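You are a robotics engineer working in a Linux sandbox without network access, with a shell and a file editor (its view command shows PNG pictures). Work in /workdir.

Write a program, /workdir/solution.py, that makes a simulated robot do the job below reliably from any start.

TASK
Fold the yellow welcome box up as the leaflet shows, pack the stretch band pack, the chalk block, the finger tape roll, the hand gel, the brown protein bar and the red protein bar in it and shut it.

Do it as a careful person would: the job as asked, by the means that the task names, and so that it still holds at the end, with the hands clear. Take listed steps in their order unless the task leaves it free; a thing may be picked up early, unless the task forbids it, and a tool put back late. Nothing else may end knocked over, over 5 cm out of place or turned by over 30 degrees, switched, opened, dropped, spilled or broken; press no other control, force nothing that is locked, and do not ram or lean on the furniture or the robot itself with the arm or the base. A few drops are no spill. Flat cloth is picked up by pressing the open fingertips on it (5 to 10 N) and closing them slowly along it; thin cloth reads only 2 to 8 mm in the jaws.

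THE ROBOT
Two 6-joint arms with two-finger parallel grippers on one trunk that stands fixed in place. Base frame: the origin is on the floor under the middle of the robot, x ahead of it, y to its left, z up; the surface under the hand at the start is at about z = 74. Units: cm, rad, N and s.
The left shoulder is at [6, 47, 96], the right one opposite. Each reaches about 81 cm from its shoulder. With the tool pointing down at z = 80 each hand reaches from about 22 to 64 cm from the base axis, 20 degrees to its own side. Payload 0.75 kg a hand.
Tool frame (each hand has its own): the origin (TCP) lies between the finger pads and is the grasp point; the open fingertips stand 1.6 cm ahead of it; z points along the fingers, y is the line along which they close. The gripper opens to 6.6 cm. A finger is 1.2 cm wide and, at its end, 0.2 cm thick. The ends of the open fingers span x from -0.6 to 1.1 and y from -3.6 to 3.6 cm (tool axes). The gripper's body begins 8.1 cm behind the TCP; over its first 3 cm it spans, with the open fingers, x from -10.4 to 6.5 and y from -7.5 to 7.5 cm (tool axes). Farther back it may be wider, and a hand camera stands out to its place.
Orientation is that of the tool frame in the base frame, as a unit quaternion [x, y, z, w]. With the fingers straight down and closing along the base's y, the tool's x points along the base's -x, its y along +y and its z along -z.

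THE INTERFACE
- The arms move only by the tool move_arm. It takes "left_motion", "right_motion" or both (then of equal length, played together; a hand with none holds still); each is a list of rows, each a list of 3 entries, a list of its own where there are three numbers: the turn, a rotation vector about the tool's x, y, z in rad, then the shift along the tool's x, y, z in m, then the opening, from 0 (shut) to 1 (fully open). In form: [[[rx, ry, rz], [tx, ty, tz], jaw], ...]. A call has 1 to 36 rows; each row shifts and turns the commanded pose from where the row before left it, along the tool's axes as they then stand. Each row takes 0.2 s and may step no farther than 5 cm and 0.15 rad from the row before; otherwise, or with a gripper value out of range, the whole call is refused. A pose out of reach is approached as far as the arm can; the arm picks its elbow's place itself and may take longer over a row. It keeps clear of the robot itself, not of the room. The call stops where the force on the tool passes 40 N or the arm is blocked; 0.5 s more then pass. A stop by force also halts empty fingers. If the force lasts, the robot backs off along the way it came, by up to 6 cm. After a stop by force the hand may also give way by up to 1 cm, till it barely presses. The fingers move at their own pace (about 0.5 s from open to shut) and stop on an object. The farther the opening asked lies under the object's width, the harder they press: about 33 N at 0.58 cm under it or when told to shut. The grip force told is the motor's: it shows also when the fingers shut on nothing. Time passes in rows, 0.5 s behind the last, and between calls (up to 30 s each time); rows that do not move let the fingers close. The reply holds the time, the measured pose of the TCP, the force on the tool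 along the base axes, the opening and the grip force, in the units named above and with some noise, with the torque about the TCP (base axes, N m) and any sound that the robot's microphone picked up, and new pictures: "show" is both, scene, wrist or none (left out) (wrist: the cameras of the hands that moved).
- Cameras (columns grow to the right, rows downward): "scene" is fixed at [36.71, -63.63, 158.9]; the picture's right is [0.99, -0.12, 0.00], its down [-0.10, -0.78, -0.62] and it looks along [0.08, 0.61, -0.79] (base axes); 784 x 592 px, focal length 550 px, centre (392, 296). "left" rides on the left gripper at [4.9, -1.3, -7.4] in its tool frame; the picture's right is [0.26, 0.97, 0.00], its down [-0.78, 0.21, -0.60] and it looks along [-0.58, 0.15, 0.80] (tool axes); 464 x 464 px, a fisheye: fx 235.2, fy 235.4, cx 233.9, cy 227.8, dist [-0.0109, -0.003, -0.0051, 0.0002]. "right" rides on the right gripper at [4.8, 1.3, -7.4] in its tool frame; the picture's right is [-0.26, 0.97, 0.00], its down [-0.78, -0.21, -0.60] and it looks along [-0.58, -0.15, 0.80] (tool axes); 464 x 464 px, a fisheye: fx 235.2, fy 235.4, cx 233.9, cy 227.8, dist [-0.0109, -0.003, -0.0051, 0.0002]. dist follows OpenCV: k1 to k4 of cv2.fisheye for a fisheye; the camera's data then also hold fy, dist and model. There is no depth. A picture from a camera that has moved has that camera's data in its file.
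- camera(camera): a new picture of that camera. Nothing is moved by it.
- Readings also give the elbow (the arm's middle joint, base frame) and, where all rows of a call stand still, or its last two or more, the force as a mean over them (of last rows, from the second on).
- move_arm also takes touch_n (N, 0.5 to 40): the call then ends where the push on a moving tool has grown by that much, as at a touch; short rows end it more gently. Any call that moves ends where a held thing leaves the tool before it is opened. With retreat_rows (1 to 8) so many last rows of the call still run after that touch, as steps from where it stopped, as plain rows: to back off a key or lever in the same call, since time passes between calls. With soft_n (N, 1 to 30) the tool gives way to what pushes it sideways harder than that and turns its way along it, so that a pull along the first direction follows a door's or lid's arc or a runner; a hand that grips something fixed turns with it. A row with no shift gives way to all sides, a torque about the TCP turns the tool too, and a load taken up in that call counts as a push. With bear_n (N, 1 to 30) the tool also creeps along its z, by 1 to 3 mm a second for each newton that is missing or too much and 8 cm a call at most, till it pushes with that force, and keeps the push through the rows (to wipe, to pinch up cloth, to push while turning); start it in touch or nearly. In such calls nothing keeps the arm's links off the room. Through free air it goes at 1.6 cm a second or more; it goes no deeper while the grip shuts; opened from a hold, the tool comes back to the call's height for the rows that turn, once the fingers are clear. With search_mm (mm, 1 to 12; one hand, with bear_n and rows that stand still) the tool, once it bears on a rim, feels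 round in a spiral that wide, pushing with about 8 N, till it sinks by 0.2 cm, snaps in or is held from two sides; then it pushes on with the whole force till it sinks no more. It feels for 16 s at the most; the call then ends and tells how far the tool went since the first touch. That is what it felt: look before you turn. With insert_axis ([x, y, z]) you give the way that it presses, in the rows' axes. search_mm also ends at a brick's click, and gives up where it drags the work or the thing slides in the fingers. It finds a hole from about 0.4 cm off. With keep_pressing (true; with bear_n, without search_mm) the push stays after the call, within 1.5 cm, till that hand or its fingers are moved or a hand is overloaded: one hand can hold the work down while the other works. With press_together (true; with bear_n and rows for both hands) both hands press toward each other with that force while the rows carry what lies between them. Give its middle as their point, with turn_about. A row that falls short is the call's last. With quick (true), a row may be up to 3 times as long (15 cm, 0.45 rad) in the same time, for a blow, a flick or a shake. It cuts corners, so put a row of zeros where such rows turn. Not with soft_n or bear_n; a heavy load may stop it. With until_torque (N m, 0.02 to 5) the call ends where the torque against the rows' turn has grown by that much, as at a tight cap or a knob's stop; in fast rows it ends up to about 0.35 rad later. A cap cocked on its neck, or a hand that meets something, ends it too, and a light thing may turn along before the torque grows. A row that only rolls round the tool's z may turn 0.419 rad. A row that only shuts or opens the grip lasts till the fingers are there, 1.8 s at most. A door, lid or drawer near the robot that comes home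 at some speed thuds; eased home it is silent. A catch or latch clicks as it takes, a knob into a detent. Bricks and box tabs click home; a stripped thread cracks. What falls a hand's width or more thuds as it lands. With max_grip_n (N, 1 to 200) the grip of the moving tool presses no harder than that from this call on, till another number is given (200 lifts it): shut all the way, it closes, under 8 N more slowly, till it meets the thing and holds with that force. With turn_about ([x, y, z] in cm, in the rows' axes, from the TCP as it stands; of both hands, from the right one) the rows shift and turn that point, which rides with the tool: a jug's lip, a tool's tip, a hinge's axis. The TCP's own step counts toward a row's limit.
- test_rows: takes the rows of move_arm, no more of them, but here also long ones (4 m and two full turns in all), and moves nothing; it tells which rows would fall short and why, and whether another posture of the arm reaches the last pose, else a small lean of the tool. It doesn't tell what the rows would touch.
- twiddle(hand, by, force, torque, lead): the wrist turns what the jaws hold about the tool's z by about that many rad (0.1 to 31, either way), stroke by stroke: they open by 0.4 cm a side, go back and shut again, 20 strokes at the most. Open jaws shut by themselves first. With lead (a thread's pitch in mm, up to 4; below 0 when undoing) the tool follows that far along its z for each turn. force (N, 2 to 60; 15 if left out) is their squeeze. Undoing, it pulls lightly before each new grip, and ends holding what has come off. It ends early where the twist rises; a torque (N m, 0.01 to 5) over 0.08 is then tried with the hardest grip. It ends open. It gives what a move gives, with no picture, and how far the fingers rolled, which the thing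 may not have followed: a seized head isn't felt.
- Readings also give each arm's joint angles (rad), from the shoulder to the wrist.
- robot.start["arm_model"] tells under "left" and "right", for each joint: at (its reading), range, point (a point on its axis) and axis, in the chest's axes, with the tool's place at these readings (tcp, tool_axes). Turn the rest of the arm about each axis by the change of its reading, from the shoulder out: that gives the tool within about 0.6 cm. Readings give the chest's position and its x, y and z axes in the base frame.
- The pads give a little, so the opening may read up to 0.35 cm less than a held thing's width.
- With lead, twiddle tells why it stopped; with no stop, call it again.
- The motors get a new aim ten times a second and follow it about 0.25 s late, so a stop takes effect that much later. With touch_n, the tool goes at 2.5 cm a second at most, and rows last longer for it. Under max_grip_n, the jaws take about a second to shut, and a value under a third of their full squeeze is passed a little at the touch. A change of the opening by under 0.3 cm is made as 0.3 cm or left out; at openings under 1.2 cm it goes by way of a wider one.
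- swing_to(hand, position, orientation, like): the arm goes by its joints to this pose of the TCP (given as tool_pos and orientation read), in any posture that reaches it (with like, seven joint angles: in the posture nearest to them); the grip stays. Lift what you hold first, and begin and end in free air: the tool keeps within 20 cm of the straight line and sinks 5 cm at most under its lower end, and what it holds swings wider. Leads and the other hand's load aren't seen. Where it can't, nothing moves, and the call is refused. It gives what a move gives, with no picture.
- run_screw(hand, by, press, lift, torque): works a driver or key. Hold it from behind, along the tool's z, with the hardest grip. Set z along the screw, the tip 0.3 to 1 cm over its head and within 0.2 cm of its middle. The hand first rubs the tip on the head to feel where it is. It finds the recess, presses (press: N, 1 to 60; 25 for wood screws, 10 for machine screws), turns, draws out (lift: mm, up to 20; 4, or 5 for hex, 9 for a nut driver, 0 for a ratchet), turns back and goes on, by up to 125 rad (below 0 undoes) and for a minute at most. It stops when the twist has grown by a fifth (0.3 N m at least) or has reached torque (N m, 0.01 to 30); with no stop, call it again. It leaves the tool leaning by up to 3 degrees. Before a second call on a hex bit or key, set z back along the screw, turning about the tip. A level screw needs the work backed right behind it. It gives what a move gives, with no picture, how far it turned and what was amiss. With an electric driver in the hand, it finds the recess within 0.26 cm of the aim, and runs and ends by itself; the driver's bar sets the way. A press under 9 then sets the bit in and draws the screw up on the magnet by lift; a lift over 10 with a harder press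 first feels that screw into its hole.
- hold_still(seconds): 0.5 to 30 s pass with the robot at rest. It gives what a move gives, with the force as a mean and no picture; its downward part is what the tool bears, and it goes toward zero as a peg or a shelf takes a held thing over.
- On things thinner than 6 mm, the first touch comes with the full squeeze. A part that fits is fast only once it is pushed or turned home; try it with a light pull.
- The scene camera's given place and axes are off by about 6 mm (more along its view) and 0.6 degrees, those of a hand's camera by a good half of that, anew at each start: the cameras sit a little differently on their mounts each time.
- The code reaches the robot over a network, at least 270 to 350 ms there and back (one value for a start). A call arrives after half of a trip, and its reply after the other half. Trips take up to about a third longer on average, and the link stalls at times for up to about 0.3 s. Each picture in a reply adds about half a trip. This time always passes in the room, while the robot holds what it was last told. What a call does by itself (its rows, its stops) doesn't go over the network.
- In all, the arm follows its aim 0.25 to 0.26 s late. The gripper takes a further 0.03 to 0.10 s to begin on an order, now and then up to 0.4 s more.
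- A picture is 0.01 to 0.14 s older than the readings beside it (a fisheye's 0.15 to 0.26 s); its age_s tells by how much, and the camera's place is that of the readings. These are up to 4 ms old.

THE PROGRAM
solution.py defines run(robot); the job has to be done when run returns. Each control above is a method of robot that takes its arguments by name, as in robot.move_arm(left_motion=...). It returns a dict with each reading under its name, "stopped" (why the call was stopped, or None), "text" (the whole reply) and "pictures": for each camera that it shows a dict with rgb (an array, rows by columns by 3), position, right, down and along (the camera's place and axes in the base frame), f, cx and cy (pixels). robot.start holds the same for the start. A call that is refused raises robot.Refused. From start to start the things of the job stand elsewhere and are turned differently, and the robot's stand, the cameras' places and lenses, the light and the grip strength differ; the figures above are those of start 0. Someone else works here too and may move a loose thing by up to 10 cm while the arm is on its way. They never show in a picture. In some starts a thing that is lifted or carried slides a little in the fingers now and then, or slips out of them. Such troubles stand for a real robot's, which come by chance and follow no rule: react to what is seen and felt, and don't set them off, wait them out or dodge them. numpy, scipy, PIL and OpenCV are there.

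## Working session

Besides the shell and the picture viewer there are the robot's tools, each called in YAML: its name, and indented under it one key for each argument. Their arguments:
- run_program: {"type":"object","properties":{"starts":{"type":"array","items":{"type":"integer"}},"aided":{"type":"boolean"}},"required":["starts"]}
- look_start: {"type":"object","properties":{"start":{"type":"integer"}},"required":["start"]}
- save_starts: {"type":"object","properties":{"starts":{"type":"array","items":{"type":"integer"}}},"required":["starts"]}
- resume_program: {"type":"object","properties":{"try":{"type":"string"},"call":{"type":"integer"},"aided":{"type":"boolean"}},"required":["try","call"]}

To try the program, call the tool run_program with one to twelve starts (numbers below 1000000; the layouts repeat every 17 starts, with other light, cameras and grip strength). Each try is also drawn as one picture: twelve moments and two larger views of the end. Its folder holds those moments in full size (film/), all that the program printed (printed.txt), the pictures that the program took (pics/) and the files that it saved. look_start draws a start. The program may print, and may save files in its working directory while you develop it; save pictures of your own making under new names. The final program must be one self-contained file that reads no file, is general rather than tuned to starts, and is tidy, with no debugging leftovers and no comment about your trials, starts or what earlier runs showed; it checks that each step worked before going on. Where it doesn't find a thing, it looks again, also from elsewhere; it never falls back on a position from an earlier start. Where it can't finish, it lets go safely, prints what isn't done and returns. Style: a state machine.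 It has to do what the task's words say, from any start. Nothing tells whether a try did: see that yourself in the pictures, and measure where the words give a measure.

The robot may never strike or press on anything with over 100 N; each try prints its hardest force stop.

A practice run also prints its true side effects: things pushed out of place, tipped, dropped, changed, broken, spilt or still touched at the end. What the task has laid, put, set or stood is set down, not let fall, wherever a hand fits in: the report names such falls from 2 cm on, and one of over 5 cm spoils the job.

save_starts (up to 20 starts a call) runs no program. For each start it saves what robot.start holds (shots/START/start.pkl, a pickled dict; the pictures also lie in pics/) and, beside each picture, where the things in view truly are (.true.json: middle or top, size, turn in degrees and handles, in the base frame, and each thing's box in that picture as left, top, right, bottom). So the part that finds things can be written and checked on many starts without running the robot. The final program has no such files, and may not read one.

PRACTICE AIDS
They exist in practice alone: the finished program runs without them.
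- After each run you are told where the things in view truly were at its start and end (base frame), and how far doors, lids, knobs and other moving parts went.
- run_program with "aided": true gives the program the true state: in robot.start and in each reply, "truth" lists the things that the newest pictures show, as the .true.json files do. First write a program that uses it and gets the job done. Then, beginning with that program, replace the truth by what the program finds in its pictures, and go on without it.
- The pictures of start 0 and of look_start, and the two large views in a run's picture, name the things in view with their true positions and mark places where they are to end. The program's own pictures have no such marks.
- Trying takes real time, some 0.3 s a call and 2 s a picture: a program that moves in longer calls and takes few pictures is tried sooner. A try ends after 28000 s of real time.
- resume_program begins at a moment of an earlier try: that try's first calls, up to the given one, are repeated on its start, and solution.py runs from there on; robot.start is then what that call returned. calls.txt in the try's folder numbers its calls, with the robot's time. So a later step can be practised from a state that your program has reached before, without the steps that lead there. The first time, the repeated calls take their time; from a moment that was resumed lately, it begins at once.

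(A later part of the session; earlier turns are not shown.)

```bash
cd /workdir && ls && ls dev runs && cat mk.sh && cat dev/motion.py
```

```text
__pycache__
an1.py
an10.py
an11.py
an2.py
an3.py
an4.py
an5.py
an6.py
an7.py
an8.py
an9.py
crop.py
dev
mk.sh
mont.py
pics
runs
shots
solution.py
start0
tl.py
v
vl.py
dev:
base0.py
box.py
dbg.py
e1.py
e2.py
e3.py
e4.py
e5.py
e6.py
hands.py
kin0.py
motion.py
p1.py
plan.py
prim0.py
sight.py

runs:
002_start0
003_start0
004_start0
004_start3
005_start0
005_start12
006_start0
007_start0
008_start0
009_start3
010_start0
011_start0
012_start0
013_start0
014_start0
015_start0
016_start0
#!/bin/bash
cd /workdir/dev; cat "$@" > ../solution.py; python3 -m py_compile ../solution.py; date
from collections import namedtuple
from itertools import product

import numpy as np
import cv2
from scipy.optimize import least_squares
from scipy.spatial.transform import Rotation

UP = np.array([0.0, 0.0, 1.0])
TABLE = 74.0
FULL_OPENING = 6.6


def unit(v):
    v = np.asarray(v, float)
    return v / max(np.linalg.norm(v), 1e-12)


def level(v):
    return unit([v[0], v[1], 0.0])


def rot(v):
    return cv2.Rodrigues(np.asarray(v, float))[0]


def rotvec(R):
    return Rotation.from_matrix(R).as_rotvec()


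def spin(axis, degrees):
    return rot(unit(axis) * np.radians(degrees))


def leaning(toward, degrees):
    """Direction that points down, leant by so many degrees toward a level direction."""
    a = np.radians(degrees)
    return level(toward) * np.sin(a) - UP * np.cos(a)


def tool_axes(z, x=None, y=None):
    """Tool orientation with the fingers along z and its x (or y) axis as near as may be to the one given."""
    z = unit(z)
    if x is None:
        x = np.cross(y, z)
    x = unit(x - z * np.dot(x, z))
    return np.stack([x, np.cross(z, x), z], 1)


Pose = namedtuple('Pose', 'R p jaw load', defaults=(None, None, None, np.zeros(6)))


def lowest_corner(R, y=0.0):
    """The lowest point of a fingertip's end, in the tool's axes."""
    return np.array([0.42 - 0.52 * np.clip(R[2, 0] / 0.1, -1, 1), y, 1.6])


def touching(R, point, jaw=0.0, finger=0, force=(0, 0, 0)):
    """The pose in which a fingertip (-1, 1, or 0 for both) lies at a point and pushes with a force."""
    reach = R @ lowest_corner(R, finger * jaw / 2)
    return Pose(R, point - reach, jaw, np.r_[force, np.cross(reach, force)])


def raised(pose, height):
    return Pose(pose.R, pose.p + UP * height, pose.jaw)


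class Kinematics:
    JOINTS = [0, 1, 3, 4, 5, 6]
    WEIGHT = np.array([1, 1, 1, 20, 20, 20.0])

    def __init__(self, model, chest):
        j = self.JOINTS
        self.q0 = np.array(model['at'])[j]
        self.limits = np.array(model['range'])[j]
        self.points = np.array(model['point'])[j] + chest
        self.axes = np.array([unit(a) for a in np.array(model['axis'])[j]])
        self.p0 = np.array(model['tcp']) + chest
        self.R0 = Rotation.from_matrix(np.array(model['tool_axes']).T).as_matrix()
        self.shoulder = self.points[1]

    def chain(self, q):
        R, t, axes, points = np.eye(3), np.zeros(3), [], []
        for a, c, dq in zip(self.axes, self.points, q - self.q0):
            axes.append(R @ a)
            points.append(R @ c + t)
            r = rot(a * dq)
            t = R @ (c - r @ c) + t
            R = R @ r
        return R @ self.R0, R @ self.p0 + t, np.array(axes), np.array(points)

    def forward(self, q):
        return self.chain(q)[:2]

    def jacobian(self, q):
        _, p, axes, points = self.chain(q)
        return np.vstack([np.cross(axes, p - points).T, axes.T])

    def inverse(self, R, p, q):
        """Joint angles near q for a tool pose, and how far they miss it."""
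        q = np.array(q, float)
        for _ in range(40):
            R1, p1, axes, points = self.chain(q)
            e = np.r_[p - p1, cv2.Rodrigues(R @ R1.T)[0].ravel()] * self.WEIGHT
            if np.linalg.norm(e) < 2e-3:
                break
            J = np.vstack([np.cross(axes, p1 - points).T, axes.T]) * self.WEIGHT[:, None]
            d = np.linalg.solve(J.T @ J + 0.1 * np.eye(6), J.T @ e)
            q = np.clip(q + d * min(1.0, 0.4 / np.abs(d).max()), self.limits[:, 0], self.limits[:, 1])
        return q, float(np.linalg.norm(e))


class Arm:
    """One arm. Rows are planned in joint space, so that sag and friction lag can be made up for."""
    FRICTION = np.array([5.4, 12.5, 6.8, 2.5, 1.5, 4.0]) / 1000
    SAG = np.array([0.0, 22.0, 9.0, 0.0, 0.0, 0.0]) / 1000
    STIFFNESS = np.array([70, 285, 165, 40, 60, 15.0]) * 100

    def __init__(self, name, reading):
        self.name = name
        self.kin = Kinematics(reading['arm_model'][name], np.array(reading['chest position']))
        self.offset = np.zeros(6)
        self.camera_shift, self.camera_turn = np.zeros(3), np.eye(3)
        self.read(reading)
        self.jaw = self.opening
        self.load = np.zeros(6)
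        self.sense = np.zeros(6)
        self.bias = np.zeros(6)
        self.q = self.q_now
        self.aim = self.command = (self.R, self.p)
        self.lost = True

    def read(self, reading):
        n = self.name
        self.told = Rotation.from_quat(reading[n + '_orientation']).as_matrix(), np.array(reading[n + '_tool_pos'], float)
        self.opening = reading[n + '_opening']
        self.force = np.array(reading.get(n + '_mean force', reading[n + '_wrist_force']), float)
        joints = np.array(reading[n + '_joint angles'])[Kinematics.JOINTS]
        self.q_now = self.kin.inverse(*self.told, joints)[0] + self.offset
        self.R, self.p = self.kin.forward(self.q_now)

    def view(self, picture):
        """A picture of this arm's camera, put where the camera truly is."""
        view = View(picture)
        R, p = self.told
        view.eye = self.p + self.R @ ((view.eye - p) @ R + self.camera_shift)
        view.R = self.R @ self.camera_turn @ R.T @ view.R
        return view

    def lead(self, q, p):
        """What has to be added to joint angles q for the arm to come to rest at them, bearing its load."""
        weight = np.ones(6)
        weight[1] = np.linalg.norm((p - self.kin.shoulder)[:2]) / 55
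        give = self.kin.jacobian(q).T @ self.load / self.STIFFNESS
        return weight * (self.FRICTION * self.sense - self.SAG) + give + self.bias - self.offset

    def rebase(self):
        """Take the pose that is read as the one aimed at, with the command left as it is."""
        q_command = self.kin.inverse(*self.command, self.q_now)[0]
        self.bias += q_command - self.q_now - self.lead(self.q_now, self.p)
        self.q, self.aim = self.q_now, (self.R, self.p)

    def rows(self, way, step, turn):
        """Rows that lead through poses; what a pose leaves open stays as it is."""
        out = []
        for R1, p1, jaw1, load1 in way:
            (R0, p0), jaw0, load0 = self.aim, self.jaw, self.load
            R1 = R0 if R1 is None else R1
            p1 = p0 if p1 is None else np.asarray(p1, float)
            jaw1 = jaw0 if jaw1 is None else jaw1
            w = rotvec(R0.T @ R1)
            n = 1 + int(max(np.linalg.norm(p1 - p0) / step, np.linalg.norm(w) / turn, np.linalg.norm((load1 - load0)[:3]) / 6))
            for t in np.arange(1, n + 1) / n:
                R, p = R0 @ rot(w * t), p0 + (p1 - p0) * t
                q, miss = self.kin.inverse(R, p, self.q)
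                self.short = max(self.short, miss)
                self.sense = np.clip(self.sense + (q - self.q) / 0.002, -1, 1)
                self.bias = self.bias * np.exp(-np.linalg.norm(p - self.aim[1]) / 10)
                self.q, self.aim = q, (R, p)
                self.jaw, self.load = jaw0 + (jaw1 - jaw0) * t, load0 + (load1 - load0) * t
                out += self.rows_to(*self.kin.forward(q + self.lead(q, p)))
        return out

    def rows_to(self, R, p):
        Rc, pc = self.command
        w = rotvec(Rc.T @ R)
        n = int(max(np.linalg.norm(p - pc) / 4.9, np.linalg.norm(w) / 0.145)) + 1
        out = []
        for k in range(n):
            shift = (Rc @ rot(w * k / n)).T @ (p - pc) / n / 100
            out.append([(w / n).tolist(), shift.tolist(), float(np.clip(self.jaw / FULL_OPENING, 0, 1))])
        self.command = (R, p)
        return out


class Rig:
    """Both arms behind one robot interface."""

    def __init__(self, robot):
        self.robot = robot
        self.reply = robot.start
        self.left, self.right = Arm('left', robot.start), Arm('right', robot.start)
        self.arms = (self.left, self.right)

    def take(self, reply):
        self.reply = reply
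        for arm in self.arms:
            arm.read(reply)
        return reply

    def swing(self, arm, R, p, q=None):
        """Go to a pose by the joints; after this the commanded pose is known exactly."""
        q = arm.kin.inverse(R, p, arm.q_now if q is None else q)[0] - arm.offset
        R, p = arm.kin.forward(q)
        self.take(self.robot.swing_to(hand=arm.name, position=[float(c) for c in p],
                                      orientation=Rotation.from_matrix(R).as_quat().tolist(),
                                      like=np.insert(q, 2, 0.0).tolist()))
        arm.command, arm.lost = (R, p), False
        arm.sense = np.sign(q + arm.offset - arm.q)
        arm.rebase()

    def move(self, ways, step=3.5, turn=0.12, rest=0, show=None, **options):
        """Run {arm: waypoints} together. Returns False if the robot stopped the motion."""
        plans = {}
        for arm, way in ways.items():
            arm.short = 0.0
            plans[arm] = arm.rows(way, step, turn)
        length = max(len(rows) for rows in plans.values()) + rest
        for arm, rows in plans.items():
            rows += [[[0, 0, 0], [0, 0, 0], rows[-1][2]]] * (length - len(rows))
        for first in range(0, length, 36):
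            call = {arm.name + '_motion': rows[first:first + 36] for arm, rows in plans.items()}
            if show and first + 36 >= length:
                call['show'] = show
            reply = self.take(self.robot.move_arm(**call, **options))
            if reply['stopped'] or 'out of reach' in reply['text']:
                for arm in plans:
                    arm.command, arm.lost, arm.load = arm.told, True, np.zeros(6)
                    arm.rebase()
                return False
        return True

    def go(self, arm, *way, **options):
        return self.move({arm: way}, **options)

    def settle(self, arm, tolerance=0.12, tries=2):
        """Work off what is left of the position error, in free air."""
        R, p = arm.aim
        for _ in range(tries):
            if np.linalg.norm(arm.p - p) < tolerance:
                break
            arm.rebase()
            self.go(arm, Pose(R, p))

    def picture(self, arm):
        self.go(arm, Pose(load=arm.load), show='wrist')
        return self.reply['pictures'][arm.name]
```

```bash
cd /workdir && cat dev/box.py dev/sight.py
```

```text
CARD = 0.3
U, V = np.array([1.0, 0.0, 0.0]), np.array([0.0, 1.0, 0.0])


class Panel:
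    """A convex piece of the blank, in the flat blank's axes; its hinge runs through pivot, and it lies toward out."""

    def __init__(self, parent, pivot, out, outline):
        self.parent = parent
        self.pivot = np.array([*pivot, CARD / 2])
        self.out = np.array([*out, 0.0])
        self.axis = np.cross(self.out, UP)
        outline = np.array(outline, float)
        self.outline = outline if cv2.contourArea(outline.astype(np.float32), True) > 0 else outline[::-1]
        along = np.roll(self.outline, -1, 0) - self.outline
        self.normals = along[:, ::-1] * [1, -1] / np.linalg.norm(along, axis=1)[:, None]
        self.offsets = (self.normals * self.outline).sum(1)
        self.width = ((self.outline - pivot) @ np.array(out)).max()

    def covers(self, uv):
        return (uv @ self.normals.T <= self.offsets).all(-1)


def lay_out_blank():
    def strip(half, v0, v1, taper=0.0):
        return [(-half, v0), (half, v0), (half - taper, v1), (taper - half, v1)]

    panels = {'base': Panel(None, (0, 0), (0, 1), strip(10.65, -8.65, 8.65)),
              'front': Panel('base', (0, 8.65), (0, 1), strip(10.8, 8.65, 14.15)),
              'rim': Panel('front', (0, 14.15), (0, 1), strip(10.3, 14.15, 14.81)),
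              'inner': Panel('rim', (0, 14.81), (0, 1), strip(10.3, 14.81, 20.15)),
              'back': Panel('base', (0, -8.65), (0, -1), strip(10.8, -8.65, -14.16)),
              'lid': Panel('back', (0, -14.16), (0, -1), strip(10.21, -14.16, -30.48)),
              'tuck': Panel('lid', (0, -30.48), (0, -1), strip(9.7, -30.48, -35.1, 1.0))}
    for side, s in (('near', -1), ('far', 1)):
        flip = np.array([s, 1])
        panels[side + ' side'] = Panel('base', (s * 10.65, 0), (s, 0),
                                       np.array([(10.65, -8.31), (16.15, -8.31), (16.15, 8.31), (10.65, 8.31)]) * flip)
        panels[side + ' wing'] = Panel('lid', (s * 10.21, -22.3), (s, 0), np.array(
            [(10.21, -14.7), (12.05, -15.4), (13.1, -16.6), (14.05, -18.15), (14.88, -20.2), (14.88, -27.9), (10.21, -29.9)]) * flip)
        panels[side + ' tab'] = Panel('inner', (s * 6.0, 20.15), (0, 1),
                                      np.array([(4.2, 20.15), (7.7, 20.15), (7.5, 20.45), (4.4, 20.45)]) * flip)
        for end, t in (('front', 1), ('back', -1)):
            panels[f'{side} {end} ear'] = Panel(side + ' side', (s * 13.4, t * 8.31), (0, t), np.array(
                [(11.0, 8.31), (16.0, 8.31), (16.0, 12.1), (15.12, 14.3), (11.0, 14.3)]) * [s, t])
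    return panels


PANELS = lay_out_blank()


def sample_edges(spacing=0.5):
    """Points along every panel's outline: {name: (points, outward normals, whether the edge is a crease)}."""
    samples = {}
    for name, panel in PANELS.items():
        points, normals = [], []
        for a, b, normal in zip(panel.outline, np.roll(panel.outline, -1, 0), panel.normals):
            n = int(np.linalg.norm(b - a) / spacing)
            points += [a + (b - a) * (k + 0.5) / n for k in range(n)]
            normals += [normal] * n
        points, normals = np.array(points), np.array(normals)
        joined = [other for key, other in PANELS.items() if key == panel.parent or other.parent == name]
        crease = np.any([other.covers(points + normals * 0.02) for other in joined], 0)
        samples[name] = (np.c_[points, np.full(len(points), CARD / 2)], np.c_[normals, np.zeros(len(points))], crease)
    return samples


EDGES = sample_edges()


class Box:
    """The box's pose (origin under the middle of its floor, v toward its front) and its folds in degrees."""

    def __init__(self, R, p, folds=None):
        self.R, self.p = np.array(R, float), np.array(p, float)
        self.folds = {name: 0.0 for name in PANELS} if folds is None else dict(folds)

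    def __call__(self, u, v=None, z=0.0):
        return self.p + self.R @ (u if v is None else np.array([u, v, z], float))

    def copy(self, **folds):
        return Box(self.R, self.p, {**self.folds, **folds})

    @property
    def yaw(self):
        return np.degrees(np.arctan2(self.R[1, 0], self.R[0, 0]))

    def frames(self):
        """For each panel the turn and shift that take it from the flat blank to where it is."""
        frames = {}
        for name, panel in PANELS.items():
            R, t = frames.get(panel.parent, (self.R, self.p))
            r = spin(panel.axis, self.folds[name])
            frames[name] = (R @ r, R @ (panel.pivot - r @ panel.pivot) + t)
        return frames

    def depth(self, eye, rays, frames, skip=None):
        """How far along each ray the first panel lies."""
        nearest = np.full(len(rays), np.inf)
        for name, (R, t) in frames.items():
            if name != skip:
                start, way = (eye - t) @ R, rays @ R
                far = (CARD / 2 - start[2]) / np.where(np.abs(way[:, 2]) < 1e-6, 1e-6, way[:, 2])
                hit = (far > 0) & PANELS[name].covers(start[:2] + way[:, :2] * far[:, None])
                nearest = np.where(hit, np.minimum(nearest, far), nearest)
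        return nearest


class View:
    """A picture with its camera."""

    def __init__(self, picture):
        self.rgb = np.asarray(picture['rgb'])
        self.eye = np.array(picture['position'], float)
        self.R = Rotation.from_matrix(np.stack([picture[k] for k in ('right', 'down', 'along')], 1)).as_matrix()
        self.focal = np.array([picture['f'], picture.get('fy', picture['f'])])
        self.centre = np.array([picture['cx'], picture['cy']])
        self.lens = picture['dist'] if picture.get('model') == 'fisheye' else None
        smooth = cv2.GaussianBlur(self.rgb.astype(np.float32), (0, 0), 0.8)
        self.light = smooth[..., :2].mean(-1)
        self.card = self.card_map(smooth)

    def card_map(self, smooth):
        """+1 where a pixel shows card, -1 where it shows something else, 0 where it is too dark to tell."""
        r, g, b = np.moveaxis(smooth, -1, 0) + 1
        yellow = np.clip((0.52 - b / self.light.clip(1)) / 0.1, -1, 1)
        yellow = np.minimum(yellow, np.clip((0.19 - np.abs(g / r - 0.8)) / 0.05, -1, 1))
        return (yellow * np.clip((self.light - 45) / 25, 0, 1)).astype(np.float32)

    def bend(self, angle):
        return angle * (1 + sum(k * angle ** (2 * n + 2) for n, k in enumerate(self.lens)))

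    def project(self, points):
        d = (points - self.eye) @ self.R
        r = np.maximum(np.linalg.norm(d[..., :2], axis=-1), 1e-9)
        if self.lens is None:
            scale = 1 / np.maximum(d[..., 2], 1e-3)
        else:
            scale = self.bend(np.minimum(np.arctan2(r, d[..., 2]), 1.5)) / r
        return self.centre + self.focal * d[..., :2] * scale[..., None]

    def rays(self, pixels):
        xy = (pixels - self.centre) / self.focal
        r = np.maximum(np.linalg.norm(xy, axis=-1), 1e-9)
        angle = np.arctan(r) if self.lens is None else np.minimum(r, 1.4)
        for _ in range(0 if self.lens is None else 5):
            angle = np.minimum(angle + r - self.bend(angle), 1.5)
        return np.concatenate([xy * (np.sin(angle) / r)[..., None], np.cos(angle)[..., None]], -1) @ self.R.T

    def shows(self, pixels, margin=4):
        inside = ((pixels > margin) & (pixels < np.array(self.light.shape[::-1]) - margin)).all(-1)
        return inside if self.lens is None else inside & (np.linalg.norm(pixels - self.centre, axis=-1) < 245 - margin)

    @staticmethod
    def sample(image, pixels):
        pixels = pixels.astype(np.float32)
        return cv2.remap(image, pixels[..., 0], pixels[..., 1], cv2.INTER_LINEAR)


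def outline_in(view, box):
    """The points of the box's outline that a view shows against its surroundings."""
    frames = box.frames()
    points, outward, owners = [], [], []
    for name, (R, t) in frames.items():
        flat, normals, _ = EDGES[name]
        facing = np.sign(((view.eye - t) @ R)[2] - CARD / 2)
        points.append((flat + UP * facing * CARD / 2) @ R.T + t)
        outward.append(normals @ R.T)
        owners += [name] * len(flat)
    points, outward, owners = np.vstack(points), np.vstack(outward), np.array(owners)
    along = np.vstack([np.cross(EDGES[name][1], UP) @ R.T for name, (R, t) in frames.items()])
    pixels = view.project(points)
    tangent = view.project(points + along * 0.05) - pixels
    size = np.linalg.norm(tangent, axis=1).clip(1e-6)
    normal = tangent[:, ::-1] * [1, -1] / size[:, None]
    normal *= np.sign(((view.project(points + outward * 0.05) - pixels) * normal).sum(1))[:, None]
    keep = view.shows(pixels)
    for offset, covered in ((7, False), (3, False), (-5, True)):
        keep &= np.isfinite(box.depth(view.eye, view.rays(pixels + normal * offset), frames)) == covered
    return points[keep], pixels[keep], normal[keep], owners[keep], np.minimum(size[keep] / 0.4, 1.5)


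def match_outline(view, pixels, normal, reach):
    """How far along each normal the card ends in the picture, and how clearly."""
    width = max(3, reach // 3)
    steps = np.arange(-reach - width, reach + width + 1)
    line = pixels[:, None] + normal[:, None] * steps[:, None]
    profile = view.sample(view.card, line) * view.shows(line, 0)
    total = np.c_[np.zeros(len(pixels)), np.cumsum(profile, 1)]
    at = np.arange(width, len(steps) - width)
    inside, outside = (total[:, at] - total[:, at - width]) / width, (total[:, at + width + 1] - total[:, at + 1]) / width
    score = (inside - outside) / 2
    best = np.argmax(score - 0.25 * (steps[at] / reach) ** 2, 1).clip(1, len(at) - 2)
    rows = np.arange(len(pixels))
    before, here, after = (score[rows, best + k] for k in (-1, 0, 1))
    fine = np.clip(0.5 * (before - after) / np.minimum(before - 2 * here + after, -1e-3), -0.5, 0.5)
    return steps[at][best] + fine, np.clip((here - 0.55) / 0.25, 0, 1)


LOOSE = (2.0, 2.0, 1.5, 0.06, 0.06, 0.1)
ON_TABLE = (2.0, 2.0, 0.1, 0.004, 0.004, 0.15)


def fit_outline(view, box, free=(), spread=ON_TABLE, reaches=(40, 30, 22, 15, 10, 7, 5, 4, 4)):
    """Move the box, and the folds that are free, till its outline lies on the one in the picture."""
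    box = box.copy()
    prior = np.r_[spread, [0.4] * len(free)]
    moved = np.zeros(len(prior))
    for reach in reaches:
        points, pixels, normal, owners, size = outline_in(view, box)
        if len(points) < 10:
            return box, 0.0, np.diag(prior ** 2)
        miss, clear = match_outline(view, pixels, normal, reach)
        slope = np.stack([((view.project(points + e * 0.01) - pixels) * normal).sum(1) for e in np.eye(3)], 1) / 0.01
        columns = [slope, np.cross(points - box.p, slope)]
        frames = box.frames()
        for name in free:
            R, t = frames[name]
            carried = np.isin(owners, carried_by(name))
            lever = np.cross(R @ PANELS[name].axis, points - (R @ PANELS[name].pivot + t))
            columns.append(((lever * slope).sum(1) * carried)[:, None])
        J, step = np.hstack(columns), np.zeros(len(prior))
        for scale in (reach, reach / 2, reach / 4):
            weight = clear * size / (1 + ((miss - J @ step) / scale) ** 2) ** 2 / (8 * scale ** 2)
            H = J.T @ (J * weight[:, None]) + np.diag(prior ** -2)
            step = np.linalg.solve(H, J.T @ (weight * miss) - moved / prior ** 2)
        moved += step
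        box.R, box.p = rot(step[3:6]) @ box.R, box.p + step[:3]
        for name, angle in zip(free, step[6:]):
            box.folds[name] += np.degrees(angle)
    seen = np.abs(view.sample(view.card, (pixels - normal * 5)[None]) * view.sample(view.card, (pixels + normal * 5)[None]))[0] > 0.5
    agree = (clear > 0.3) & (np.abs(miss) < 2.5)
    return box, (agree & seen).sum() / max(seen.sum(), 10), np.linalg.inv(H)


def carried_by(name):
    return [name] + [n for key, panel in PANELS.items() if panel.parent == name for n in carried_by(key)]


FINGER_END = np.array([[1.16, 1.03, 0.1], [0.95, 0.0, 1.6], [-0.1, 0.0, 1.6], [-0.61, 0.13, 0.1]])


def find_mount(picture, arm):
    """How far the hand camera sits from its given place (tool axes), told by the open fingertips; None if unseen."""
    view = View(picture)
    R, p = arm.told
    view.eye, view.R = (view.eye - p) @ R, R.T @ view.R
    light = cv2.GaussianBlur(view.rgb.max(-1).astype(np.float32), (0, 0), 0.7) + 20
    shifts = np.stack(np.meshgrid(*[np.arange(-28, 28.1, 0.5)] * 2), -1).reshape(-1, 1, 2)
    slopes, found = [], []
    for side in (-1, 1):
        corners = (FINGER_END + [0, arm.opening / 2, 0]) * [1, side, 1]
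        points = np.vstack([np.linspace(a, b, 10)[1:-1] for a, b in zip(corners[:-1], corners[1:])])
        pixels = view.project(points)
        along = view.project(points + np.repeat(np.diff(corners, axis=0), 8, 0) * 0.01) - pixels
        normal = along[:, ::-1] * [-side, side] / np.linalg.norm(along, axis=1)[:, None]
        outside, inside = (view.sample(light, pixels + shifts + normal * k) for k in (1.2, -1.2))
        contrast = (outside - inside).mean(1)
        best = np.argmax(contrast)
        if np.percentile(np.log(outside[best] / inside[best]), 20) < 0.3:
            return None
        found.append(shifts[best, 0])
        slopes.append(np.stack([(view.project(points - e * 0.1) - pixels).mean(0) / 0.1 for e in np.eye(3)], 1))
    return np.linalg.lstsq(np.vstack(slopes), np.concatenate(found), rcond=None)[0]


def flat_box(x, y, yaw, folds=None):
    return Box(spin(UP, yaw), [x, y, TABLE], folds)


def calibrate(arms, sightings, box):
    """Joint offsets and camera turns from fits (arm, joint angles, box, covariance) of the blank lying still."""
    spread = np.r_[np.tile(np.radians([0.9, 0.6, 0.6, 2.5, 2.0, 2.5, 0.35, 0.35, 0.35]), 2), 5, 5, 20]
    weights = [np.linalg.cholesky(np.linalg.inv(C[:6, :6] / 4 + np.diag([0.06] * 3 + [0.002] * 3) ** 2)).T
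               for _, _, _, C in sightings]

    def misses(x):
        x = x * spread
        true = flat_box(box.p[0] + x[18], box.p[1] + x[19], box.yaw + x[20])
        out = [x / spread]
        for (arm, q, seen, _), weight in zip(sightings, weights):
            own = x[9 * arms.index(arm):][:9]
            (R0, p0), (R1, p1) = arm.kin.forward(q), arm.kin.forward(q + own[:6])
            turn = R0 @ rot(own[6:]).T @ R1.T
            out.append(weight @ np.r_[seen.p - p0 - turn @ (true.p - p1), rotvec(seen.R @ true.R.T @ turn.T)])
        return np.concatenate(out)

    x = least_squares(misses, np.zeros(21), loss='soft_l1').x * spread
    for k, arm in enumerate(arms):
        arm.offset, arm.camera_turn = x[9 * k:9 * k + 6], rot(x[9 * k + 6:9 * k + 9])
    return flat_box(box.p[0] + x[18], box.p[1] + x[19], box.yaw + x[20])
```

```bash
cd /workdir && cat dev/plan.py dev/hands.py dev/dbg.py dev/e6.py
```

```text
ARM_REACH = 60.2
WRIST = 20.0
STAND = (19.5, 79.0, 83.8)
FINGER_BALLS = np.array([[0.3, 0.4, 0.0, 0.7], [0.2, 0.9, -1.6, 1.2], [0, 1.5, -3.7, 1.8], [0, 2.0, -6.0, 2.3],
                         [0.2, 1.8, -8.5, 2.6]])
BODY_BALLS = np.array([[0.2, -2.5, -9.7, 3.0], [0.2, 2.5, -9.7, 3.0], [4.7, 0, -9.0, 2.4], [-5.5, 0, -10.8, 2.8],
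                       [-8.2, 0, -10.8, 2.8], [0, 0, -13.5, 3.8], [0, 0, -17, 3.2], [0, 0, -WRIST, 3.5]])
TIP_BALLS = 4


def balls(arm, poses):
    """Balls (x, y, z, radius) that wrap the hand and forearm in each pose; those at the fingertips come first."""
    out = []
    for R, p, jaw, _ in poses:
        finger = FINGER_BALLS + [0, jaw / 2, 0, 0]
        hand = np.vstack([np.stack([finger, finger * [1, -1, 1, 1]], 1).reshape(-1, 4), BODY_BALLS])
        hand[:, :3] = hand[:, :3] @ R.T + p
        span = hand[-1, :3] - arm.kin.shoulder
        rise = np.sqrt(max(ARM_REACH ** 2 - span @ span, 0)) / 2
        toward_elbow = unit(UP * rise - span / 2)
        out.append(np.vstack([hand] + [np.r_[hand[-1, :3] + toward_elbow * d, 3.2] for d in (6, 12, 18)]))
    return np.array(out)


def gap_between(a, b):
    a, b = a.reshape(-1, 4), b.reshape(-1, 4)
    return (np.linalg.norm(a[:, None, :3] - b[:, :3], axis=-1) - a[:, None, 3] - b[:, 3]).min()


def gap_to_box(body, box, skip=()):
    body, gap = body.reshape(-1, 4), np.inf
    for name, (R, t) in box.frames().items():
        panel = PANELS[name]
        if name not in skip and (panel.outline @ R[2, :2] + t[2]).max() > TABLE + 0.8:
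            own = (body[:, :3] - t) @ R
            beside = (own[:, :2] @ panel.normals.T - panel.offsets).max(1).clip(0)
            gap = min(gap, (np.hypot(beside, own[:, 2] - CARD / 2) - body[:, 3]).min() - CARD / 2)
    return gap


def margins(arm, poses, box, skip=(), others=None):
    """What is to spare, in cm, in reach and toward the table, the robot's stand, the box and the other arm."""
    body = balls(arm, poses)
    upper = body[:, TIP_BALLS:].reshape(-1, 4)
    wrists = np.array([p - R[:, 2] * WRIST for R, p, _, _ in poses])
    off_stand = np.hypot((upper[:, 0] - STAND[0]).clip(0), (upper[:, 2] - STAND[2]).clip(0))
    return np.array([(ARM_REACH - np.linalg.norm(wrists - arm.kin.shoulder, axis=1).max() - 1.0) * 0.7,
                     (upper[:, 2] - upper[:, 3]).min() - TABLE,
                     (off_stand - upper[:, 3]).min(),
                     FAR_LIMIT - (upper[:, 0] + upper[:, 3] - 0.3 * (upper[:, 2] - TABLE)).max(),
                     gap_to_box(body, box, skip),
                     np.inf if others is None else gap_between(body, others) - 1.5])


FAR_LIMIT = 66.0


def followable(arm, poses):
    q = arm.q
    for R, p, _, _ in poses:
        q, miss = arm.kin.inverse(R, p, q)
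        if miss > 0.02 or q[1] > 1.14 or abs(q[4]) < 0.12:
            return False
    return True


def choose(arm, options, poses_of, box, skip=(), others=None, dislike=lambda *option: 0.0, enough=1.5):
    """The option whose poses leave the most to spare, and how much that is; None if the arm can follow none."""
    rated = []
    for option in options:
        spare = margins(arm, poses_of(*option), box, skip, others)
        rated.append((min(spare.min(), enough) + 0.1 * np.minimum(spare, 4).mean() - dislike(*option), spare.min(), option))
    for _, spare, option in sorted(rated, key=lambda entry: -entry[0])[:25]:
        if spare > -0.5 and followable(arm, poses_of(*option)):
            return option, spare
    return None, -np.inf


class Hinge:
    """A panel's hinge as it lies in the room: out points along the unfolded panel, up the way it folds."""

    def __init__(self, box, name):
        panel = PANELS[name]
        R, t = box.frames()[panel.parent]
        self.middle, self.axis, self.out, self.up = R @ panel.pivot + t, R @ panel.axis, R @ panel.out, R @ UP
        self.width = panel.width
        self.length = np.ptp(panel.outline @ panel.axis[:2])

    def radial(self, degrees):
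        return spin(self.axis, degrees) @ self.out

    def point(self, along, radius, degrees, behind=0.0):
        """A point beside the panel's back when it is folded by so many degrees."""
        return self.middle + self.axis * along + self.radial(degrees) * radius - self.radial(degrees + 90) * behind

    def tool(self, arm, tilt, lean):
        """Jaws across a level hinge, leant along it away from the shoulder and tilted about it; and the outer finger."""
        away = self.axis * np.sign(self.axis @ (self.middle - arm.kin.shoulder))
        R = spin(self.axis, tilt) @ tool_axes(leaning(away, lean), x=-away)
        return R, np.sign(R[:, 1] @ self.out)

    def torque(self, degrees, rest):
        """About what the crease resists with, in N cm."""
        return CREASE_STIFFNESS * self.length * np.clip(degrees - rest, 0, 0.43 * degrees + 5.7)


CREASE_STIFFNESS = 0.04


def rest_after(peak):
    return 0.57 * (peak - 10)


def peak_for(rest):
    return rest / 0.57 + 10


class Setback(Exception):
    """A step did not go as planned and may be tried again."""


class Hands:
    """What the two hands can do to the card."""
    SAFE = TABLE + 9.5

    def __init__(self, robot):
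        self.rig = Rig(robot)
        self.left, self.right = self.rig.arms
        self.box = None

    def other(self, arm):
        return self.right if arm is self.left else self.left

    def go(self, arm, *way, **options):
        if not self.rig.go(arm, *way, **options):
            raise Setback(f'the {arm.name} arm was stopped')

    def tip_height(self, pose):
        return min((pose.p + pose.R @ lowest_corner(pose.R, y))[2] for y in (-3.3, 3.3))

    def above(self, pose):
        return raised(pose, max(0.0, self.SAFE - self.tip_height(pose)))

    def lift(self, arm):
        self.rig.go(arm, Pose(), self.above(Pose(*arm.aim, arm.jaw)))
        if arm.lost:
            self.rig.swing(arm, arm.R, arm.p + UP * 1.5)

    def travel(self, arm, pose):
        start = self.above(Pose(*arm.aim, arm.jaw))
        if arm.lost:
            self.lift(arm)
            start = Pose()
        self.go(arm, start, self.above(pose), pose)

    def park(self, arm):
        p = np.array([33, np.sign(arm.kin.shoulder[1]) * 30, TABLE + 20])
        if np.linalg.norm(arm.aim[1] - p) > 1:
            self.travel(arm, Pose(tool_axes(-UP, x=-level(p - arm.kin.shoulder)), p, FULL_OPENING))

    def calibrate(self):
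        sightings = []
        for arm in self.rig.arms:
            self.park(self.other(arm))
            side, shots = np.sign(arm.kin.shoulder[1]), []
            for (u, v, z), lean, bank, roll in (((0, 5, 15), 10, 0, 0), ((-8, 2, 11), 0, 15, 60),
                                                ((6, 8, 12), 30, -15, -50), ((8, -6, 11), 35, 10, 30)):
                p = self.box(u, v * side - 6, z)
                away = level(p - arm.kin.shoulder)
                R = spin(away, bank * side) @ tool_axes(leaning(away, lean), x=-away) @ spin(UP, roll * side)
                self.travel(arm, Pose(R, p, FULL_OPENING))
                picture = self.rig.picture(arm)
                shots.append((View(picture), arm.told[0], arm.q_now, find_mount(picture, arm)))
            arm.camera_shift = np.median([mount for *_, mount in shots if mount is not None], 0)
            for view, R, q, _ in shots:
                view.eye = view.eye + R @ arm.camera_shift
                seen, agreement, covariance = fit_outline(view, self.box, spread=LOOSE)
                if agreement > 0.7:
                    sightings.append((arm, q, seen, covariance))
        self.box = calibrate(self.rig.arms, sightings, self.box)
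        self.rig.take(self.rig.reply)
        for arm in self.rig.arms:
            arm.rebase()

    def look(self, arm, free=()):
        view = arm.view(self.rig.picture(arm))
        seen, agreement, covariance = fit_outline(view, self.box, free)
        self.box = flat_box(*seen.p[:2], seen.yaw, seen.folds)
        return agreement, covariance

    def survey(self, arm, u, v, free=()):
        """Look down at a place of the box."""
        def poses(lean):
            away = level(self.box(u, v) - arm.kin.shoulder)
            return [Pose(tool_axes(leaning(away, lean), x=-away), self.box(u, v, 13) + away * 4, FULL_OPENING)]
        option, _ = choose(arm, product(range(10, 50, 5)), poses, self.box, dislike=lambda lean: lean / 100)
        self.travel(arm, poses(*(option or (45,)))[0])
        return self.look(arm, free)

    def pressing(self, arm, point, lean, roll, force=0.0):
        away = level(point - arm.kin.shoulder)
        return touching(tool_axes(leaning(away, lean), x=-away) @ spin(UP, roll), point, force=-UP * force)

    def drag(self, goal, spots):
        """Slide the card to a goal with a fingertip of each hand on it, at spots {arm: (u, v)}."""
        start = self.box
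        turn = (goal.yaw - start.yaw + 180) % 360 - 180
        stages = [flat_box(*(start.p + (goal.p - start.p) * t)[:2], start.yaw + turn * t, start.folds)
                  for t in np.linspace(0, 1, 9)]
        ways = {}
        for arm, spot in spots.items():
            def poses(lean, roll, stages=stages[::8]):
                return [self.pressing(arm, stage(*spot, CARD), lean, roll) for stage in stages]
            option, _ = choose(arm, product(range(10, 50, 5), (-30, 0, 30)), lambda *o: poses(*o)[:1], start,
                               dislike=lambda lean, roll: lean / 200 - min(0, margins(arm, poses(lean, roll)[1:], goal).min() - 1))
            if option is None:
                raise Setback('the card is out of reach')
            first = poses(*option)[0]
            pull = unit(goal(*spot) - start(*spot)) * 2.2
            ways[arm] = [first] + [touching(first.R, stage(*spot, CARD - 0.1), force=pull * (k > 0) - UP * 5)
                                   for k, stage in enumerate(stages)]
            self.travel(arm, raised(first, 1.0))
        done = self.rig.move({arm: way[:2] for arm, way in ways.items()}, step=0.6)
        done = done and self.rig.move({arm: way[2:] for arm, way in ways.items()}, step=2.0)
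        self.rig.move({arm: [raised(Pose(arm.aim[0], arm.p, 0.0), 1.0), self.above(Pose(arm.aim[0], arm.p, 0.0))] for arm in ways})
        self.box = goal.copy(**start.folds) if done else start

    def hold(self, arm, spots, work, skip=()):
        """Press the card down at the best of some spots (u, v), clear of the poses in which the other arm will work."""
        others = balls(self.other(arm), work)

        def poses(spot, lean, roll):
            return [self.pressing(arm, self.box(*spot, CARD), lean, roll)]
        option, spare = choose(arm, product(spots, range(10, 50, 6), (-50, -25, 0, 25, 50)), poses, self.box, skip, others,
                               lambda spot, lean, roll: 0.15 * spots.index(spot) + lean / 200 + abs(roll) / 500)
        note('hold', arm.name, option, spare)
        if option is None:
            raise Setback('there is no room to hold the card')
        spot, lean, roll = option
        self.travel(arm, raised(poses(*option)[0], 0.8))
        self.go(arm, poses(*option)[0], self.pressing(arm, self.box(*spot, CARD - 0.1), lean, roll, 18.0), step=0.5)
        say(arm, 'holding')

    def pinch_up(self, arm, name, alongs, top=45):
        """Start a flat flap: one fingertip pins the card behind the crease, the other nips the edge and swings it up."""
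        def stages(along, lean, level_by=0.0):
            hinge = Hinge(self.box, name)
            inset = min(1.2, FULL_OPENING - hinge.width - 0.35)
            wide, narrow = min(FULL_OPENING, hinge.width + inset + 0.5), hinge.width + inset
            pin = hinge.point(along, -inset, 0, -0.05)

            def pose(tilt, jaw, press):
                R, outer = hinge.tool(arm, tilt + level_by - np.degrees(0.22 / wide), lean)
                return touching(R, pin, jaw, -outer, -UP * press)
            nip = [pose(tilt, narrow - 0.25, 16)._replace(jaw=narrow - 1.0) for tilt in np.linspace(0, top, 10)]
            return [pose(0, wide, 0), pose(0, wide, 16)] + nip

        option, spare = choose(arm, product(alongs, range(0, 41, 5)), lambda *o: stages(*o)[::5] + stages(*o)[-1:], self.box, [name],
                               dislike=lambda along, lean: 0.1 * alongs.index(along) + lean / 50, enough=1.0)
        note('pinch', arm.name, name, option, spare)
        if option is None:
            raise Setback(f'the {name} is out of reach')
        self.travel(arm, raised(stages(*option)[0], 5.5))
        self.look(arm)
        way = stages(*option)
        self.go(arm, raised(way[0], 0.6))
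        self.rig.settle(arm)
        self.go(arm, *way[:2], step=0.4)
        level_by = 0.0
        for _ in range(2):
            error = np.degrees(rotvec(arm.R @ way[1].R.T) @ Hinge(self.box, name).axis)
            say(arm, 'pinned, tilt error %.2f' % error)
            if abs(error) < 0.45:
                break
            level_by -= error
            self.go(arm, stages(*option, level_by)[1])
        way = stages(*option, level_by)
        self.go(arm, way[2], rest=4, max_grip_n=9)
        say(arm, 'nipped G %.1f' % self.rig.reply[arm.name + '_gripper_force'])
        self.go(arm, *way[3:], step=0.5)
        say(arm, 'top G %.1f' % self.rig.reply[arm.name + '_gripper_force'])
        held = self.rig.reply[arm.name + '_gripper_force'] > 4
        R, p = arm.aim
        self.go(arm, Pose(R, p + UP * 0.4), Pose(jaw=FULL_OPENING), Pose(R, p - R[:, 2] * 3 + UP * 2), step=1.5, max_grip_n=200)
        self.box.folds[name] = rest_after(top) if held else 0.0
        return held

    def sweep_poses(self, arm, name, peak, along, tilt, lean, count=16):
        """Poses in which the outer finger's pad takes a flap from where it rests to a peak angle."""
        hinge, rest = Hinge(self.box, name), self.box.folds[name]
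        R, outer = hinge.tool(arm, -tilt, lean)
        flush = 85 - tilt
        depth = np.clip(hinge.width * np.sin(np.radians(min(rest, 90))) - 0.5, 0.3, 1.2)
        poses = []
        for angle in np.linspace(rest, peak, count):
            tip = hinge.point(along, hinge.width, angle, CARD / 2) - hinge.radial(max(angle, flush)) * depth
            push = hinge.radial(angle + 90) * hinge.torque(angle, rest) / (hinge.width - depth * (angle > flush))
            poses.append(touching(R, tip, FULL_OPENING, outer, push - hinge.radial(angle) * 3 * np.clip((60 - angle) / 20, 0, 1)))
        return [Pose(R, poses[0].p + hinge.out * 1.2, FULL_OPENING)] + poses

    def fold_over(self, arm, name, alongs, spots, peak):
        """Fold a started flap far past upright, so that it springs back to about upright."""
        option, spare = choose(arm, product(alongs, (10, 15, 20, 25), range(15, 46, 5)),
                               lambda *o: self.sweep_poses(arm, name, peak, *o, count=5), self.box, carried_by(name),
                               dislike=lambda along, tilt, lean: 0.1 * alongs.index(along) + abs(tilt - 20) / 30 + abs(lean - 25) / 100)
        note('sweep', arm.name, name, option, spare)
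        if option is None:
            raise Setback(f'the {name} is out of reach')
        way = self.sweep_poses(arm, name, peak, *option, count=6)
        self.travel(arm, raised(way[0], 6))
        self.hold(self.other(arm), spots(option[0]), way + [raised(pose, 6) for pose in way])
        self.look(arm, [name])
        way = self.sweep_poses(arm, name, peak, *option)
        self.go(arm, way[0], step=2)
        for k in range(1, len(way), 4):
            self.go(arm, *way[k:k + 4], step=0.8, show='wrist')
            say(arm, 'sweep load %s' % arm.load[:3]); angles(self.rig)
        self.box.folds[name] = rest_after(peak)
        back = self.sweep_poses(arm, name, peak, *option, count=6)[::-1]
        self.go(arm, *[raised(pose, 0.3) for pose in back], step=1.5)
        self.lift(arm)
        self.look(arm, [name])

import pickle
np.set_printoptions(precision=2, suppress=True, linewidth=200)
LOG=[]; TRUTH={}
def short(n): return n.replace('yellow welcome box','').strip().replace('right ','near ').replace('left ','far ').replace('wall top','rim').replace(' wall','').replace('lid flap','tuck').replace('lid ','')
_take=Rig.take
def _t(self,reply):
    LOG.append(dict(reply,aim={a.name:a.aim for a in self.arms},cmd={a.name:a.command for a in self.arms},cal={a.name:(a.offset,a.camera_shift,a.camera_turn) for a in self.arms}))
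    if 'truth' in reply: TRUTH.update({short(t['name']):t for t in reply['truth']})
    if reply['stopped']: print('#%d STOP'%len(LOG),reply['stopped'][:120])
    for l in reply['text'].split('\n'):
        if 'sound' in l or 'heard' in l or 'out of reach' in l: print('#%d'%len(LOG),l[-110:])
    return _take(self,reply)
Rig.take=_t
def dump(g): pickle.dump([g.robot.start]+LOG,open('log.pkl','wb'))
def say(a,msg=''):
    print('#%d'%len(LOG),a.name[0],msg,'d',a.p-a.aim[1],'F',np.round(a.force),'op',a.opening,'SHORT %.1f'%a.short if getattr(a,'short',0)>0.05 else '')
def angles(g,msg=''):
    t={short(t['name']):t for t in g.reply.get('truth',[])}; b=t.get('')
    print('   T',msg,b and (b['centre'],(b['yaw']+360)%360-180,b['tilt']),{k:round(v['now']) for k,v in t.items() if 'now' in v and abs(v['now'])>0.7})
def true_box(T=None):
    T=TRUTH if T is None else {short(t['name']):t for t in T}; b=T['']
    return flat_box(*b['centre'][:2],b['yaw']+180,{k:T[k]['now'] if k in T and 'now' in T[k] else 0.0 for k in PANELS})
def note(*a): print('#%d'%len(LOG),*[np.round(x,2) if isinstance(x,float) else x for x in a])
_look=Hands.look
def _l(s,a,free=()):
    q,C=_look(s,a,free); b=s.box
    print('   V',b.p[:2],'%.1f q %.2f'%(b.yaw,q),{k:round(b.folds[k]) for k in free},'sd',np.sqrt(np.diag(C))[:2],np.round(np.degrees(np.sqrt(np.diag(C))[5:]),1),end=''); angles(s.rig)
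    LOG[-1]['box']=(b.p,b.yaw,dict(b.folds))
    if USE_TRUE_FOLDS:
        for k in b.folds:
            if k in TRUTH and 'now' in TRUTH[k]: b.folds[k]=TRUTH[k]['now']
    return q,C
Hands.look=_l
USE_TRUE_FOLDS=True
def place(h,x,y,yaw,spots):
    for k in range(3):
        if np.linalg.norm(h.box.p[:2]-[x,y])<1.2 and abs(h.box.yaw-yaw)<4: break
        h.drag(flat_box(x,y,yaw),spots); h.look(h.right)
def run(robot):
    h=Hands(robot); g=h.rig; L,R=g.arms; h.box=true_box(robot.start['truth'])
    try:
        h.calibrate()
        place(h,42.5,-5,-18,{L:(-3,12),R:(0,-22)})
        h.park(L)
        h.pinch_up(R,'far side',[3,5,0])
        h.fold_over(R,'far side',[3,5,0],lambda al:[(-4,-al),(-6,-al),(-4,2-al),(-6,2-al),(-4,4-al)],160)
        h.park(R)
        h.pinch_up(L,'near side',[3,5,0])
        h.fold_over(L,'near side',[3,5,0],lambda al:[(4,al),(6,al),(4,al-2),(6,al-2),(4,al-4),(2,al-6)],160)
        h.park(R); h.look(L)
    finally: dump(g)
```

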